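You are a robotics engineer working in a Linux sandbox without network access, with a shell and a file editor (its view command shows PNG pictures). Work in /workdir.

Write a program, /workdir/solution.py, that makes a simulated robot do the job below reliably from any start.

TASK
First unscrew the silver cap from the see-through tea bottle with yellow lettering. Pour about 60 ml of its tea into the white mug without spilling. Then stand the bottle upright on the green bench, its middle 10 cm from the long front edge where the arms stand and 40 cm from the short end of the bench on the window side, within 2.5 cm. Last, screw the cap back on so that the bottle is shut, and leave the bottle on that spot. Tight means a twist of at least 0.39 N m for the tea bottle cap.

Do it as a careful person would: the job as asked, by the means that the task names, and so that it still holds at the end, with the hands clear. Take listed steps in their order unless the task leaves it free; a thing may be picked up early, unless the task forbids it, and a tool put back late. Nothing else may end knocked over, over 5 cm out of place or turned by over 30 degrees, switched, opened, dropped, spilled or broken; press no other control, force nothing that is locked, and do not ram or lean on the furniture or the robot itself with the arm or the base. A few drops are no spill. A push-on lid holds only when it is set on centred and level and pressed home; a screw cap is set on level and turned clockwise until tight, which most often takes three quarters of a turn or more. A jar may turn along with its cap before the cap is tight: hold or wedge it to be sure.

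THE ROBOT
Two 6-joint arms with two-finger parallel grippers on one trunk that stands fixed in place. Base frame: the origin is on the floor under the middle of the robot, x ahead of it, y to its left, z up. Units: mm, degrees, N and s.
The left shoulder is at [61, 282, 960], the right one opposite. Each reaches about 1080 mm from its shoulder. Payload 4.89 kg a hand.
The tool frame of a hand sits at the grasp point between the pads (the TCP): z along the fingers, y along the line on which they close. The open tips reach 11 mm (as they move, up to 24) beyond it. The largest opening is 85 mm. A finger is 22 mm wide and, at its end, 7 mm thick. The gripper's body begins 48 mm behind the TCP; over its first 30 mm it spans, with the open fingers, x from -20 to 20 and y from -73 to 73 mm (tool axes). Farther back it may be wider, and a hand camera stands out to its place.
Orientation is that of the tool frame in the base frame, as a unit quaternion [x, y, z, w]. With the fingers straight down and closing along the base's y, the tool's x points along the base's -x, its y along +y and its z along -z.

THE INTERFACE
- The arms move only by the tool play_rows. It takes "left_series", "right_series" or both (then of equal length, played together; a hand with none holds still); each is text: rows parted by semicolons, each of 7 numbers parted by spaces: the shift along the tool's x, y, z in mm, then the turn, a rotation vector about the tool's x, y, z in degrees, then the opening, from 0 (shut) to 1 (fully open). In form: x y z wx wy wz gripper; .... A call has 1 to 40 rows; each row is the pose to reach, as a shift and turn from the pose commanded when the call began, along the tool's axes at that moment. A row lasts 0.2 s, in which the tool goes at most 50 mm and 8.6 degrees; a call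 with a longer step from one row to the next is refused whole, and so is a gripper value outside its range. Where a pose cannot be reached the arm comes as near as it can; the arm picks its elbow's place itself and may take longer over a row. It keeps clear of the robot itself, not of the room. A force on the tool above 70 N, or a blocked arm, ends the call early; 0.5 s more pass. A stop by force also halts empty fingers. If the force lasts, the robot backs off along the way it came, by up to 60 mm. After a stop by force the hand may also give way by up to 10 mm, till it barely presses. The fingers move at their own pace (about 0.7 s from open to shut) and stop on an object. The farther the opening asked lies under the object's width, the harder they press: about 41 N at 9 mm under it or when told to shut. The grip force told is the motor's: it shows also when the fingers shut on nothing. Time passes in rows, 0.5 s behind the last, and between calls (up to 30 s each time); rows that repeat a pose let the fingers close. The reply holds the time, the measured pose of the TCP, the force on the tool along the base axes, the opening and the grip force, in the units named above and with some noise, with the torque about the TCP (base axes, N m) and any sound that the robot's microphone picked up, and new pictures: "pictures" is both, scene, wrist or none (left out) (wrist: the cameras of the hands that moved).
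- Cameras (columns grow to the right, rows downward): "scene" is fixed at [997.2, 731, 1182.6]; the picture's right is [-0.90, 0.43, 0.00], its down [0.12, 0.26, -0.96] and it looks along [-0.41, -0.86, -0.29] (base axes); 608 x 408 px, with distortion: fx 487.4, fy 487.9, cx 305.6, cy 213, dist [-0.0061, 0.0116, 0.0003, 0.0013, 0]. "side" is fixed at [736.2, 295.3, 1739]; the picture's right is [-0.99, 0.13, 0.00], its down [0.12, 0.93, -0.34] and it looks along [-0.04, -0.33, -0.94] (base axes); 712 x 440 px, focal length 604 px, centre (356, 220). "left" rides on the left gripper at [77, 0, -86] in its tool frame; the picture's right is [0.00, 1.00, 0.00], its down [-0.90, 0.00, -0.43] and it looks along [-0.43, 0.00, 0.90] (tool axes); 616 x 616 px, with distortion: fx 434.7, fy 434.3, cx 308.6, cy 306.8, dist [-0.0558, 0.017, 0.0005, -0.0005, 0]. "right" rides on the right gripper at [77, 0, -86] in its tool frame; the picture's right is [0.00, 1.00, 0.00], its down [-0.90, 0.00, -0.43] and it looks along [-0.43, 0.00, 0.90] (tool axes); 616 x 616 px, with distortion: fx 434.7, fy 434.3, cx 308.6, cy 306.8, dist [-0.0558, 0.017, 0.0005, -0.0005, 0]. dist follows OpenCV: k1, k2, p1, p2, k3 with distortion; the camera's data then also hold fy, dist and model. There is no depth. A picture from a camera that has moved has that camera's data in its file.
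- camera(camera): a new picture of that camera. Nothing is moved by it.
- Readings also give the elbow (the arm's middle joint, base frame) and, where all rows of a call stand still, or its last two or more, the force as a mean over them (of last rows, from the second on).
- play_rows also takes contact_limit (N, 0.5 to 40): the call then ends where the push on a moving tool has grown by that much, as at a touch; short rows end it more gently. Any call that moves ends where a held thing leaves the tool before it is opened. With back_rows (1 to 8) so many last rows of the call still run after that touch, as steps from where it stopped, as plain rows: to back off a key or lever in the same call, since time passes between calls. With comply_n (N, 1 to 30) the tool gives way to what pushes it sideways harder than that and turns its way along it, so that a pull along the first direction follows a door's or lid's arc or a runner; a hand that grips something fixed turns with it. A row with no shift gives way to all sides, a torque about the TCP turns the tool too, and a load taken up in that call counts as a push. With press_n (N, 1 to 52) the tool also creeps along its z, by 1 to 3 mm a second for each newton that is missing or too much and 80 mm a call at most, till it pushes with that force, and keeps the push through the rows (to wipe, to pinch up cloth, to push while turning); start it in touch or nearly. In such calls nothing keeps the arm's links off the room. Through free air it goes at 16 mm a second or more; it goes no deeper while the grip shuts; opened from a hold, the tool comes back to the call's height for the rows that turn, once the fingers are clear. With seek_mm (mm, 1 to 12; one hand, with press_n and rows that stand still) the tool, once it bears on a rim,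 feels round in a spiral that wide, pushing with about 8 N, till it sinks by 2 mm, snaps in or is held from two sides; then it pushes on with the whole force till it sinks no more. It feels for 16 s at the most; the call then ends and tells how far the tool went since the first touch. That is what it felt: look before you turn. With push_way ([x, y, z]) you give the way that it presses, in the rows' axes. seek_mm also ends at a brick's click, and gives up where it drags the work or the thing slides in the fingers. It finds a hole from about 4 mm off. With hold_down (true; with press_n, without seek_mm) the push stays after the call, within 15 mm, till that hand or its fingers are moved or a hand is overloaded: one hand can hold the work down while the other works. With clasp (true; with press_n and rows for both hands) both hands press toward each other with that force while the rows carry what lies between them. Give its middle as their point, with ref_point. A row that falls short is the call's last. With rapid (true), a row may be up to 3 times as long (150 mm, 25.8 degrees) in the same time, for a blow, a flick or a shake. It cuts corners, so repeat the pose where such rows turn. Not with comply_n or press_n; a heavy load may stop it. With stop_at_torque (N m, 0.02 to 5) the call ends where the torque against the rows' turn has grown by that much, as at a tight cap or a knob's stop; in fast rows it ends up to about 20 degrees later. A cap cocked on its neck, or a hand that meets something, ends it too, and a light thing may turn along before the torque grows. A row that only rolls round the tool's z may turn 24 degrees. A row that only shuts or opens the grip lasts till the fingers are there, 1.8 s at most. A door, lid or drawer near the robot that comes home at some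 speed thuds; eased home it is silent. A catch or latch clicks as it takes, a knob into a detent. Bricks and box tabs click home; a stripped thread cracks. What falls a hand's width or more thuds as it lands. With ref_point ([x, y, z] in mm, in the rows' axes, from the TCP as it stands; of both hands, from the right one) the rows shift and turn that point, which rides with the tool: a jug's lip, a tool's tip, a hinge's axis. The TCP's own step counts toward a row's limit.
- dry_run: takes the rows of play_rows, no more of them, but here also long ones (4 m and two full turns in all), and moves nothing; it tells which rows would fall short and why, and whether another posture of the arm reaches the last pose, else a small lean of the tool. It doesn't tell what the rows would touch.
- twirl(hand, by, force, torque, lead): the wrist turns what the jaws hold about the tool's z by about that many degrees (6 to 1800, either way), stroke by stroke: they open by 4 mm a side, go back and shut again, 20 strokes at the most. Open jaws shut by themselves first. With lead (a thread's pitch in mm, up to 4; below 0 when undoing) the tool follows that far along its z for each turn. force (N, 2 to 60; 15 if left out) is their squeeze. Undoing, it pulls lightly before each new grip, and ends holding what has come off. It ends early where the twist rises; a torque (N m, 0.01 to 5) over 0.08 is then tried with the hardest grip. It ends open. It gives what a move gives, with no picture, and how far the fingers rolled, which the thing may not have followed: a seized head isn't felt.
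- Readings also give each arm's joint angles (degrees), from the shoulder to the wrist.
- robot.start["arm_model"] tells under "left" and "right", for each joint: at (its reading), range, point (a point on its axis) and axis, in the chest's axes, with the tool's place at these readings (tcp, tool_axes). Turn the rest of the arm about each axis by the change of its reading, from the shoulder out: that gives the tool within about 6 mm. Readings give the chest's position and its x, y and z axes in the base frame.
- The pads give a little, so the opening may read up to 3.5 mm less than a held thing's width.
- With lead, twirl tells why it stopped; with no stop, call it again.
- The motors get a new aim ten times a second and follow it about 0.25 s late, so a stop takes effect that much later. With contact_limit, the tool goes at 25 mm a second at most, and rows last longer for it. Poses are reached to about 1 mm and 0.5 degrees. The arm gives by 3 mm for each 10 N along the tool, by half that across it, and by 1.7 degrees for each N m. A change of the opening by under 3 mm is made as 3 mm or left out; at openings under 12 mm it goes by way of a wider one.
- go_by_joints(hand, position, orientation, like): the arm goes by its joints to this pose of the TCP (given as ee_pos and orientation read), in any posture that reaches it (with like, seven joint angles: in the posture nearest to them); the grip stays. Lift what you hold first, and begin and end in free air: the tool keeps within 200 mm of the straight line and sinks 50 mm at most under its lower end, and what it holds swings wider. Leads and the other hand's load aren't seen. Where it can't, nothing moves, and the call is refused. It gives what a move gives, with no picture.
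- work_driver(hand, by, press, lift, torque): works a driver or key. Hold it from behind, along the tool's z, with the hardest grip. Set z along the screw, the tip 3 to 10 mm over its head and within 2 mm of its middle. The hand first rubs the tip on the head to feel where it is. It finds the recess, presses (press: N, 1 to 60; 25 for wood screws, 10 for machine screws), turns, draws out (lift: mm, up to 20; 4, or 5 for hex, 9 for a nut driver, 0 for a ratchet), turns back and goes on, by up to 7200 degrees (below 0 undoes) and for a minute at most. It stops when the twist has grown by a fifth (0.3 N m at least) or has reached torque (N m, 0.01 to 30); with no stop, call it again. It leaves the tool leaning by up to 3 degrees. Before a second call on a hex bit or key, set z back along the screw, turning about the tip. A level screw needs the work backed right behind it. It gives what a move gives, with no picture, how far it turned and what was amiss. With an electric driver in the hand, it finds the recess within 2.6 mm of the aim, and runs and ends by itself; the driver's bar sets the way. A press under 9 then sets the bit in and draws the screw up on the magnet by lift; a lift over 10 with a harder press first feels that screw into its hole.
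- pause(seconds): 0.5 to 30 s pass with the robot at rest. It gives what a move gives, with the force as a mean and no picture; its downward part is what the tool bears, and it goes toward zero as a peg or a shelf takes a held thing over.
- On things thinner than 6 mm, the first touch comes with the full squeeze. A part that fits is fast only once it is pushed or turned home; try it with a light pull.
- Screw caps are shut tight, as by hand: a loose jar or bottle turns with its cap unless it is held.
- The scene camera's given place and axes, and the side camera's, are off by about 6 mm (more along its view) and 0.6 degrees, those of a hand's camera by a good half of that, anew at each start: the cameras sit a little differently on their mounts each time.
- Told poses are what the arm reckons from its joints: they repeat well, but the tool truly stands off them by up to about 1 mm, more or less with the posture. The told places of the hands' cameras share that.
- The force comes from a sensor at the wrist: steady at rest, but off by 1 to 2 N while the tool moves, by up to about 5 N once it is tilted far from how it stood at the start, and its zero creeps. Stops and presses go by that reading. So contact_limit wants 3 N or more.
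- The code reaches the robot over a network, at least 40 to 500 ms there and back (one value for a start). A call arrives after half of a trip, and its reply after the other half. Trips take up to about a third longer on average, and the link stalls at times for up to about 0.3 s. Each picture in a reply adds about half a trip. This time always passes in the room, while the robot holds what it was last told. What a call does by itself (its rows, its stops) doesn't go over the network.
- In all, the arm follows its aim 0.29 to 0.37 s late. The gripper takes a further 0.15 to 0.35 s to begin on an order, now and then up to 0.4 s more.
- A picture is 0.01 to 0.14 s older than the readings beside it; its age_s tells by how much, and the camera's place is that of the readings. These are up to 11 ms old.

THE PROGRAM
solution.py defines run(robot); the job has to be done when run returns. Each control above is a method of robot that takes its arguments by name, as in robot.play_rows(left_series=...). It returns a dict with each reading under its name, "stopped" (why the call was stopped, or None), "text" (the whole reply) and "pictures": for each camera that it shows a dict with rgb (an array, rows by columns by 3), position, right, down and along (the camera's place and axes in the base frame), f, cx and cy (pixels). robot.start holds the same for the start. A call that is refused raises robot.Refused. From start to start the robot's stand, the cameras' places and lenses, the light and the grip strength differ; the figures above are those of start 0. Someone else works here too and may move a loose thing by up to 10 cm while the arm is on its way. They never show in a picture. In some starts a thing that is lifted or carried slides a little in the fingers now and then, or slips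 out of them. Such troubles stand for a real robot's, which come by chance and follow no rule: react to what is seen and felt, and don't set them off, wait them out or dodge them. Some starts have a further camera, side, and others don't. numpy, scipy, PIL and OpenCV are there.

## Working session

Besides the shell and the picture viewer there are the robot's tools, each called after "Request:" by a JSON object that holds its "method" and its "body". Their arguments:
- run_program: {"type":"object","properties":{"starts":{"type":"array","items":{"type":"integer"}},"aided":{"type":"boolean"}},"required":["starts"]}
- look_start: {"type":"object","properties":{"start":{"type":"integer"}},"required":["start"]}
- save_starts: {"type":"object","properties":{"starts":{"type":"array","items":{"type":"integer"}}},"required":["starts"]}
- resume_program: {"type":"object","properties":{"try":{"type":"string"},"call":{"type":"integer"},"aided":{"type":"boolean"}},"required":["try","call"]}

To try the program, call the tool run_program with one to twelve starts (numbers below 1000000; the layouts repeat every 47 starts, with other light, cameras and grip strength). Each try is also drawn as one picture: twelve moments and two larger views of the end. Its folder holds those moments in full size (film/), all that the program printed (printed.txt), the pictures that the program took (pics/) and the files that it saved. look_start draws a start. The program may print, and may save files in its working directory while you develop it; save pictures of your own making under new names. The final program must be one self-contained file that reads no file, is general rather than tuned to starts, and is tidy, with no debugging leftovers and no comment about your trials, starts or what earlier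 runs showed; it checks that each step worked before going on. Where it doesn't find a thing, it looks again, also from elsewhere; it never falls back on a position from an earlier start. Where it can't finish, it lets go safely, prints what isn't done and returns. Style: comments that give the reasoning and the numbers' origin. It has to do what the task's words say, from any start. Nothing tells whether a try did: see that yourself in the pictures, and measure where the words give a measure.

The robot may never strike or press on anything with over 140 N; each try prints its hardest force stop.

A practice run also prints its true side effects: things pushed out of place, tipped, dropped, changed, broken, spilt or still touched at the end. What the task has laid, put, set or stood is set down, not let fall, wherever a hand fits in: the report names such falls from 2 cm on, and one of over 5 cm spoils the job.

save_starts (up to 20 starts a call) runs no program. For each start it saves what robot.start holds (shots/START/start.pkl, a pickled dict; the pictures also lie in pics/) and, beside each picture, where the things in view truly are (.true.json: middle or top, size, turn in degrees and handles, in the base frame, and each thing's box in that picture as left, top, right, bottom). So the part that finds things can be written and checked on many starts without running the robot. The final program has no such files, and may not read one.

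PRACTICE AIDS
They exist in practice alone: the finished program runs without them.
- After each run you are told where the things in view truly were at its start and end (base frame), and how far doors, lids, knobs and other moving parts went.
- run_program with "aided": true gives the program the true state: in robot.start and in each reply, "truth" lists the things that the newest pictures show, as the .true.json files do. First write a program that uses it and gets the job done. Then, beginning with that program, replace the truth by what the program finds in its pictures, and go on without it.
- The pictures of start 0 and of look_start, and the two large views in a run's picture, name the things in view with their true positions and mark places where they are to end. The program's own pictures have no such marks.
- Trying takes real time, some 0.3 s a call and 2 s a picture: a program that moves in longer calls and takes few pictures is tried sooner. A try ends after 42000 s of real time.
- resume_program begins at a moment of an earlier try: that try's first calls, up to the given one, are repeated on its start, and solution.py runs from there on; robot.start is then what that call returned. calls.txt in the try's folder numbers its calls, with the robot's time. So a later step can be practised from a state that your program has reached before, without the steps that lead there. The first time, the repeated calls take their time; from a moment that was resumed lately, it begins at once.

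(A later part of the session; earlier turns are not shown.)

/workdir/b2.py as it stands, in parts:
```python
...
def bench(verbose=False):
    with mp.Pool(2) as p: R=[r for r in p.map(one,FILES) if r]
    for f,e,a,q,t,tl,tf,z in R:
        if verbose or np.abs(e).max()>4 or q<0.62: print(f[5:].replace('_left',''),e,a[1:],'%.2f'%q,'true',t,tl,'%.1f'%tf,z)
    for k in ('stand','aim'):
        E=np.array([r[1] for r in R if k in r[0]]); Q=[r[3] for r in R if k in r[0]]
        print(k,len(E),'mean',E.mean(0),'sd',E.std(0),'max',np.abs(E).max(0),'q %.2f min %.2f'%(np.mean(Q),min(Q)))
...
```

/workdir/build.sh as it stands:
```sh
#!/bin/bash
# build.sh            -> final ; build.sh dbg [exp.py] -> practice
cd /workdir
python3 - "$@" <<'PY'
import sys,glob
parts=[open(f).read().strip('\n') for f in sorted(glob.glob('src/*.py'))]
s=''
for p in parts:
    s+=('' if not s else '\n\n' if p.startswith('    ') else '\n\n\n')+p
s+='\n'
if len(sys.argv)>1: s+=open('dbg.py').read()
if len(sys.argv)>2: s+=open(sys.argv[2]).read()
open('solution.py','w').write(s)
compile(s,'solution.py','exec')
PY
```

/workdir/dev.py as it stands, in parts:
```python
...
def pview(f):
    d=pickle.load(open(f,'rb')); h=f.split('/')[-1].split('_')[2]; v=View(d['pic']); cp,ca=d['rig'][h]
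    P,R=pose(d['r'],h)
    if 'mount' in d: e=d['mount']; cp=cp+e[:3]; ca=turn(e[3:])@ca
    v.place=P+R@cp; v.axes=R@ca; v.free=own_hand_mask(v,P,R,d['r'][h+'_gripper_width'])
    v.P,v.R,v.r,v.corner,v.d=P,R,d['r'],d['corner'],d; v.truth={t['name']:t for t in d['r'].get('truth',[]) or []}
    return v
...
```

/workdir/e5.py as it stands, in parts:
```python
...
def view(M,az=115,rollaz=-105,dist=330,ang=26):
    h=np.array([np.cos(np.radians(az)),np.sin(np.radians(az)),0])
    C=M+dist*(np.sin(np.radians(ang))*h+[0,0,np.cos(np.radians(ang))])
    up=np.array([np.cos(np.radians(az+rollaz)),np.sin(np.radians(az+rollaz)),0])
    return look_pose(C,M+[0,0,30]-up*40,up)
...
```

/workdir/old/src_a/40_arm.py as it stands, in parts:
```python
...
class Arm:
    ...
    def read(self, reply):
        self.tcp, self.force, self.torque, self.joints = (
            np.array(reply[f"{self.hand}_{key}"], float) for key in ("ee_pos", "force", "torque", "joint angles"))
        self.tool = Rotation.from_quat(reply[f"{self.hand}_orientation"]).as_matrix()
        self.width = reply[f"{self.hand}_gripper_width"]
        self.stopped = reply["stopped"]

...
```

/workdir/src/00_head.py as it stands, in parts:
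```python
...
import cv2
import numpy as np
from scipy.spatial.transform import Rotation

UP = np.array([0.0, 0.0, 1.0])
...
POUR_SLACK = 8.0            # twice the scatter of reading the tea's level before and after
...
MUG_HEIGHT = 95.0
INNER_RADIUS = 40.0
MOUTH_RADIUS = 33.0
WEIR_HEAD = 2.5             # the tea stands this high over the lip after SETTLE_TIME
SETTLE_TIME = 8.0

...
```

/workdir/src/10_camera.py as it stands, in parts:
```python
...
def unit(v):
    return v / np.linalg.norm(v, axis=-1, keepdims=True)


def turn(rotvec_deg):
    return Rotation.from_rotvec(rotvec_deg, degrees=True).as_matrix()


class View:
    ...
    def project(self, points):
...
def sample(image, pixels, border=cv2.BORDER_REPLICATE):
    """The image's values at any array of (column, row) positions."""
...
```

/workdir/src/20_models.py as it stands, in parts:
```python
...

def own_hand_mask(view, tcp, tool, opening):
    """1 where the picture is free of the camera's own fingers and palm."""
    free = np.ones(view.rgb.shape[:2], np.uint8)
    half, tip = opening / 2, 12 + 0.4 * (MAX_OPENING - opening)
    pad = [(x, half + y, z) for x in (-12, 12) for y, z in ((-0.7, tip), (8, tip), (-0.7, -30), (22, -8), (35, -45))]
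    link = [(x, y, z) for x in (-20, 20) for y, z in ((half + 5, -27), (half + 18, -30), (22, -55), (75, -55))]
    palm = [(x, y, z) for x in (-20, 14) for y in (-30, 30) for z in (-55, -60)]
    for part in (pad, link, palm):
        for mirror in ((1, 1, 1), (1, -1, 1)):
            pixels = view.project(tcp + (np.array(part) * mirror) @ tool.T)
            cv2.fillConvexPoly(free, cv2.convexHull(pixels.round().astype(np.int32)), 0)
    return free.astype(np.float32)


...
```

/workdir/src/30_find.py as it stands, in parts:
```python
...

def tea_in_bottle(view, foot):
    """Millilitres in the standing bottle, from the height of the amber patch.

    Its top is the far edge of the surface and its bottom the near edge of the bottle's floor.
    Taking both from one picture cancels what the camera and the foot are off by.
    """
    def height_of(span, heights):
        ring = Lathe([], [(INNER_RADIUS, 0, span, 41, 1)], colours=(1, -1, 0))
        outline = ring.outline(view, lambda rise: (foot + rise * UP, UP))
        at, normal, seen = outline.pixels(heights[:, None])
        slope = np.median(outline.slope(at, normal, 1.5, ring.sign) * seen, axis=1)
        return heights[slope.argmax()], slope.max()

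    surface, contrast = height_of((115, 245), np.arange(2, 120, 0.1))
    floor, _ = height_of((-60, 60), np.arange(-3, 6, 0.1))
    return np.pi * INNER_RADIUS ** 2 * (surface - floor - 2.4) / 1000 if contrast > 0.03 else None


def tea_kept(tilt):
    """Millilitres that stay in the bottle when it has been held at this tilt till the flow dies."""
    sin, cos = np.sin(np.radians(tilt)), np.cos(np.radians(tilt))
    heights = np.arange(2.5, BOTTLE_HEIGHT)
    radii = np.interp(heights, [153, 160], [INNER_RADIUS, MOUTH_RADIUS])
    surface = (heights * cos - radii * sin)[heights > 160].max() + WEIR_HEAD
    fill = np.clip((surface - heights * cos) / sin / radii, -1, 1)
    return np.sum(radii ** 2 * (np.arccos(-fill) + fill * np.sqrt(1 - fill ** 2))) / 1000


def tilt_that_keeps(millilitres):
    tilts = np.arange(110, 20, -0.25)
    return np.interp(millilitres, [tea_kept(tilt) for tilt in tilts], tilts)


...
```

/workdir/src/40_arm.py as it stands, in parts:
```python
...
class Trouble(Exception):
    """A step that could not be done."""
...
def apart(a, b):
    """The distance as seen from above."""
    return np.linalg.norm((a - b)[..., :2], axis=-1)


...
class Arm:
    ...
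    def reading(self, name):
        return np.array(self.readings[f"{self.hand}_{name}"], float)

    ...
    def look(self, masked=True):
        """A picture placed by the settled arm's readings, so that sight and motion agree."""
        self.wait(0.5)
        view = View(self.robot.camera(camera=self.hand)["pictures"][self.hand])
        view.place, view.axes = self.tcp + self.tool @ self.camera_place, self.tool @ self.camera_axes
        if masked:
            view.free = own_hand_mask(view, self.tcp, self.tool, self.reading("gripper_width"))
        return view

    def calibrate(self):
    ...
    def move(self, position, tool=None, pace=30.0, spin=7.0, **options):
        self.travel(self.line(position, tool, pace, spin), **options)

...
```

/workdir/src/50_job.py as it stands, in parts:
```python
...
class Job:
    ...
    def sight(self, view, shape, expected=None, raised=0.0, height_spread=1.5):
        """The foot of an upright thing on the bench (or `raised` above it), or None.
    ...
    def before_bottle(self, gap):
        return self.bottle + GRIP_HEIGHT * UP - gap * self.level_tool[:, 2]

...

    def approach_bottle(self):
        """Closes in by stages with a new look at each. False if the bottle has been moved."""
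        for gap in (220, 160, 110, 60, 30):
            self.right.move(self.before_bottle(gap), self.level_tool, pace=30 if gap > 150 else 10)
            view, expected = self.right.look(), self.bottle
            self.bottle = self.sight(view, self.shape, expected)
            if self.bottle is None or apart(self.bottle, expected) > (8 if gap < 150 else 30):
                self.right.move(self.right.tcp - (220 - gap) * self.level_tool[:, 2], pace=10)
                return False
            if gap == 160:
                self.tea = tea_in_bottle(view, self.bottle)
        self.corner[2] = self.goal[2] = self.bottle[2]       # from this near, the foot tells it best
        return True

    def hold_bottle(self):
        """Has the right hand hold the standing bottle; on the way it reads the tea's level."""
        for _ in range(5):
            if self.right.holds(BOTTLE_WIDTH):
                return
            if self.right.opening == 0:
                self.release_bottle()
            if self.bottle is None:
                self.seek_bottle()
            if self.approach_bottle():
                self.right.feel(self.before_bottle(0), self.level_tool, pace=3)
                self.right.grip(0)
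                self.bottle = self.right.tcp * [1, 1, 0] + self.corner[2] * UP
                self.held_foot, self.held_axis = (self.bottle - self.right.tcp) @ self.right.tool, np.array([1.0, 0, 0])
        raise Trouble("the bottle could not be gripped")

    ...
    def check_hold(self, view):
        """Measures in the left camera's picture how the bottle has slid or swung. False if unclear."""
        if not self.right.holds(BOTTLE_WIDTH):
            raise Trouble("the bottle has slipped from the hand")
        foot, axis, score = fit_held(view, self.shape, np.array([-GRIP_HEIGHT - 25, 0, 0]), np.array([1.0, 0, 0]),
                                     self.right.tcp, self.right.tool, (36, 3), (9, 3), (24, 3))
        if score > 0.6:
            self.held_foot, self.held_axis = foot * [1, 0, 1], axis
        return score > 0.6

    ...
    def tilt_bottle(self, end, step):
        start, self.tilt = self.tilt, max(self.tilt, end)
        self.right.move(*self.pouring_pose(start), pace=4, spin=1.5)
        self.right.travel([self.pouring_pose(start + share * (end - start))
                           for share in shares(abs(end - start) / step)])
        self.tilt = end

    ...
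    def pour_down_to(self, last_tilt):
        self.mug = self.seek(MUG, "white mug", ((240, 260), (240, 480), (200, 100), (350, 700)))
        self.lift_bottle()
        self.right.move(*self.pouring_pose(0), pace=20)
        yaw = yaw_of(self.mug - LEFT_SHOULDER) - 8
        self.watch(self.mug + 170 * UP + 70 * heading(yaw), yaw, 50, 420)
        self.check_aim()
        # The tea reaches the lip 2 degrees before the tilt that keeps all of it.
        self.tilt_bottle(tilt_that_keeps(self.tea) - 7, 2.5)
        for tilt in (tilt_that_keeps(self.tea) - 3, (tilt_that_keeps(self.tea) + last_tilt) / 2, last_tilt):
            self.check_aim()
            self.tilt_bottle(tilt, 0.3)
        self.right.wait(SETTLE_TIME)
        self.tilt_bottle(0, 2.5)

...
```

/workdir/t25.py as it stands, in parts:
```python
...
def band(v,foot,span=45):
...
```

View /workdir/v/a.png

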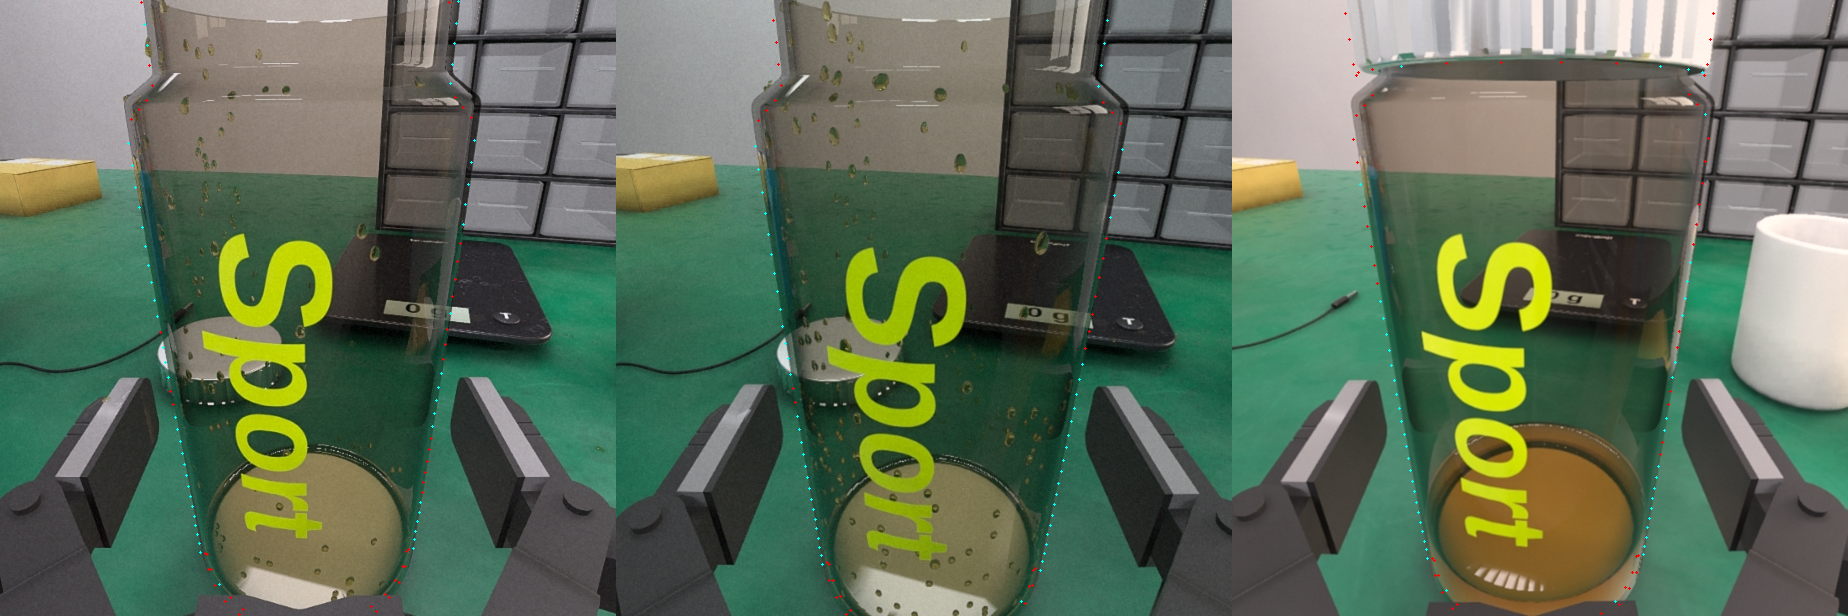

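```bash
cd /workdir && python3 - <<'EOF'
p='src/00_head.py'; s=open(p).read()
s=s.replace('''import numpy as np
''','''import numpy as np
from scipy.ndimage import gaussian_filter1d, maximum_filter1d
''')
a=s.index('INNER_RADIUS'); b=s.index('SETTLE_TIME = 8.0')
s=s[:a]+'''TEA_RADIUS = 42.0
INNER_HEIGHT = 176.0
LIP_STEP = 8.0              # the neck is this much narrower than the body, and dams the tea
'''+s[b:]
s=s.replace('SETTLE_TIME = 8.0','SETTLE_TIME = 8.0           # s till the last trickle has died')
open(p,'w').write(s)

p='src/20_models.py'; s=open(p).read()
s=s.replace('def own_hand_mask(','def hand_mask(').replace("free of the camera's own fingers and palm","free of this hand's fingers and palm")
s=s.replace('for x in (-20, 14) for y in (-30, 30) for z in (-55, -60)','for x in (-20, 20) for y in (-30, 30) for z in (-52, -60)')
open(p,'w').write(s)

p='src/30_find.py'; s=open(p).read()
a=s.index('def tea_in_bottle'); b=s.index('def tilt_that_keeps')
s=s[:a]+'''def tea_in_bottle(view, foot):
    """Millilitres in the standing bottle, from the height of the band on its near side, or None.

    The band is lightest just over the floor, grows deep amber toward the top, and ends where the
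    greyer surface begins. Taking both edges from one picture cancels the camera's errors.
    """
    step = 0.05
    heights = np.arange(0, 60, step)
    ring = foot + 40 * turn(np.linspace(-45, 45, 61)[:, None] * UP) @ unit((view.place - foot) * [1, 1, 0])
    colour = np.median(sample(view.smooth, view.project(ring + heights[:, None, None] * UP)), axis=1)
    rise = gaussian_filter1d(colour, 0.4 / step, axis=0, order=1) / step
    lightest = heights[np.argmax(colour[:, 1] * (heights < 11))]
    floor = heights[np.argmax(rise[:, 1] * (heights < lightest) * (heights > lightest - 3.5))]
    # Blue jumps by 8 to 35 % a millimetre at the surface, and by under 4 % within the band.
    jumps = ((rise[:, 2] == maximum_filter1d(rise[:, 2], 41)) & (rise[:, 2] > 0.045 * (colour[:, 2] + 20))
             & (heights > lightest))
    if not jumps.any():
        return None
    # The blur of the lower edge adds 0.7 mm to the band.
    return np.pi * TEA_RADIUS ** 2 * (heights[jumps][0] - floor - 0.7) / 1000


def tea_kept(tilt):
    """Millilitres that stay in the bottle at this tilt: all that lies lower than the lip."""
    depths = LIP_STEP + np.arange(0.5, INNER_HEIGHT) / np.tan(np.radians(tilt))     # in 1 mm slices
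    fill = np.clip(depths / TEA_RADIUS - 1, -1, 1)
    return TEA_RADIUS ** 2 * np.sum(np.arccos(-fill) + fill * np.sqrt(1 - fill ** 2)) / 1000


'''+s[b:]
s=s.replace('np.arange(110, 20, -0.25)','np.arange(95, 20, -0.25)')
open(p,'w').write(s)

p='src/40_arm.py'; s=open(p).read()
s=s.replace('''            view.free = own_hand_mask(view, self.tcp, self.tool, self.reading("gripper_width"))
        return view
''','''            self.mask_in(view)
        return view

    def mask_in(self, view):
        view.free *= hand_mask(view, self.tcp, self.tool, self.reading("gripper_width"))
''')
open(p,'w').write(s)

p='src/50_job.py'; s=open(p).read()
a=s.index('    def approach_bottle'); b=s.index('    def hold_bottle(self)')
s=s[:a]+'''    def approach_bottle(self):
        """Closes in by stages with a new look at each. False if the bottle has been moved."""
        views = []
        for gap in (220, 160, 105, 60):              # from nearer, the palm hides the foot
            self.right.move(self.before_bottle(gap), self.level_tool, pace=30 if gap > 150 else 10)
            views.append(self.right.look())
            expected, self.bottle = self.bottle, self.sight(views[-1], self.shape, self.bottle)
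            if self.bottle is None or apart(self.bottle, expected) > (30 if gap == 220 else 8):
                self.right.move(self.right.tcp - (220 - gap) * self.level_tool[:, 2], pace=10)
                return False
        self.corner[2] = self.goal[2] = self.bottle[2]       # from this near, the foot tells it best
        levels = [level for level in (tea_in_bottle(view, self.bottle) for view in views[:3]) if level]
        agreeing = [a for a, b in itertools.permutations(levels, 2) if abs(a - b) < POUR_SLACK]
        self.tea = np.mean(agreeing) if agreeing else None
        return True

'''+s[b:]
s=s.replace('''            raise Trouble("the bottle has slipped from the hand")
''','''            raise Trouble("the bottle has slipped from the hand")
        self.right.mask_in(view)
''')
s=s.replace('''        # The tea reaches the lip 2 degrees before the tilt that keeps all of it.
        self.tilt_bottle(tilt_that_keeps(self.tea) - 7, 2.5)
        for tilt in (tilt_that_keeps(self.tea) - 3, (tilt_that_keeps(self.tea) + last_tilt) / 2, last_tilt):
''','''        first_drop = tilt_that_keeps(self.tea)
        self.tilt_bottle(first_drop - 6, 2.5)        # short of it, as the tea swings on a little
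        for tilt in (first_drop - 1.5, (first_drop + last_tilt) / 2, last_tilt):
''')
open(p,'w').write(s)
EOF
sed -i 's/own_hand_mask/hand_mask/g' dev.py b2.py
cat > b3.py <<'EOF'
from dev import *
import sys
for run in sorted(sum([glob.glob('runs/'+a) for a in sys.argv[1:]],[])):
  out=[]
  for f in sorted(glob.glob(f'{run}/p_*right_approach*.pkl')+glob.glob(f'{run}/p_*right_grip_b*.pkl')):
    v=pview(f); foot=np.array(v.truth['tea bottle']['centre'])-90*UP
    gap=apart(foot,v.P)
    if gap<90: continue
    t=tea_in_bottle(v,foot); out.append(('| ' if gap>200 else '')+('%.0f'%t if t else '-'))
  print(run,*out)
EOF
python3 b3.py '015*' '018*'; python3 -c "
from dev import *
print([(t,round(tea_kept(t),1)) for t in (85,86,87,88,89,90,90.11,91,92,92.66,92.92,94,95)])"; python3 -c "
import b1,b2; b1.bench(); b2.bench()"
```

```text
runs/015_start1 | 110 109 108 | 48 49 48
runs/018_start0 | 106 104 106 | 105 104 106 | 106 105 107 | 105 105 106 | 45 46 44
runs/018_start2 | 84 82 81 | 18 16 15 | 19 17 224
runs/018_start3 | 81 78 78 | 21 18 17
runs/018_start4 | 98 93 91 | 96 91 90 | - - - | - - - | - - - | - - - | - - -
[(85, np.float64(128.8)), (86, np.float64(110.5)), (87, np.float64(93.1)), (88, np.float64(76.6)), (89, np.float64(61.3)), (90, np.float64(47.3)), (90.11, np.float64(45.8)), (91, np.float64(34.7)), (92, np.float64(24.2)), (92.66, np.float64(18.7)), (92.92, np.float64(17.0)), (94, np.float64(12.4)), (95, np.float64(9.9))]
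0 45 13 mean [-0.02 -0.86  1.32] sd [0.3  0.88 0.26] max [0.61 2.08 1.84] q 0.82 min 0.70
45 85 13 mean [ 0.19 -0.92  0.99] sd [0.65 0.97 0.83] max [1.25 2.39 2.15] q 0.84 min 0.79
85 135 17 mean [ 0.38 -0.84  0.59] sd [0.59 0.88 0.54] max [1.31 2.28 1.61] q 0.87 min 0.80
135 190 17 mean [ 0.14 -0.99  0.69] sd [0.89 0.93 0.4 ] max [1.77 2.51 1.76] q 0.86 min 0.81
190 250 25 mean [ 0.72 -1.   -0.16] sd [1.51 1.   1.52] max [3.08 2.94 4.61] q 0.89 min 0.79
018_start0/p_25_check_aim.pkl [-8.9  -0.04  0.75] [ 0.18 -0.76] 0.73 true [ 4.42 -0.12 -0.17] 79 79.2 909.0
018_start2/p_15_check_aim.pkl [ 0.74 -0.05 -2.82] [-0.    0.11] 0.61 true [8.8  0.18 1.06] 0 0.3 1013.0
018_start2/p_16_check_aim.pkl [ 4.32  0.17 -0.85] [-0.1   0.03] 0.75 true [ 8.45 -0.29  0.44] 81 80.7 908.0
018_start3/p_16_check_aim.pkl [-7.74  0.94 -0.19] [0.26 0.07] 0.71 true [ 9.   -1.06  0.73] 81 80.5 907.0
018_start4/p_21_check_aim.pkl [ 5.36  0.49 -0.61] [ 0.17 -0.67] 0.75 true [11.55 -0.65  1.17] 100 99.6 924.0
stand 51 mean [ 0.44  1.49 -1.49] sd [1.4  0.94 0.74] max [3.46 2.64 3.32] q 0.88 min 0.71
aim 16 mean [-0.64  0.45 -0.63] sd [3.57 0.56 1.07] max [8.9  2.22 2.82] q 0.74 min 0.61
```

```bash
cd /workdir && ./build.sh dbg
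```

```text
(no output)
```

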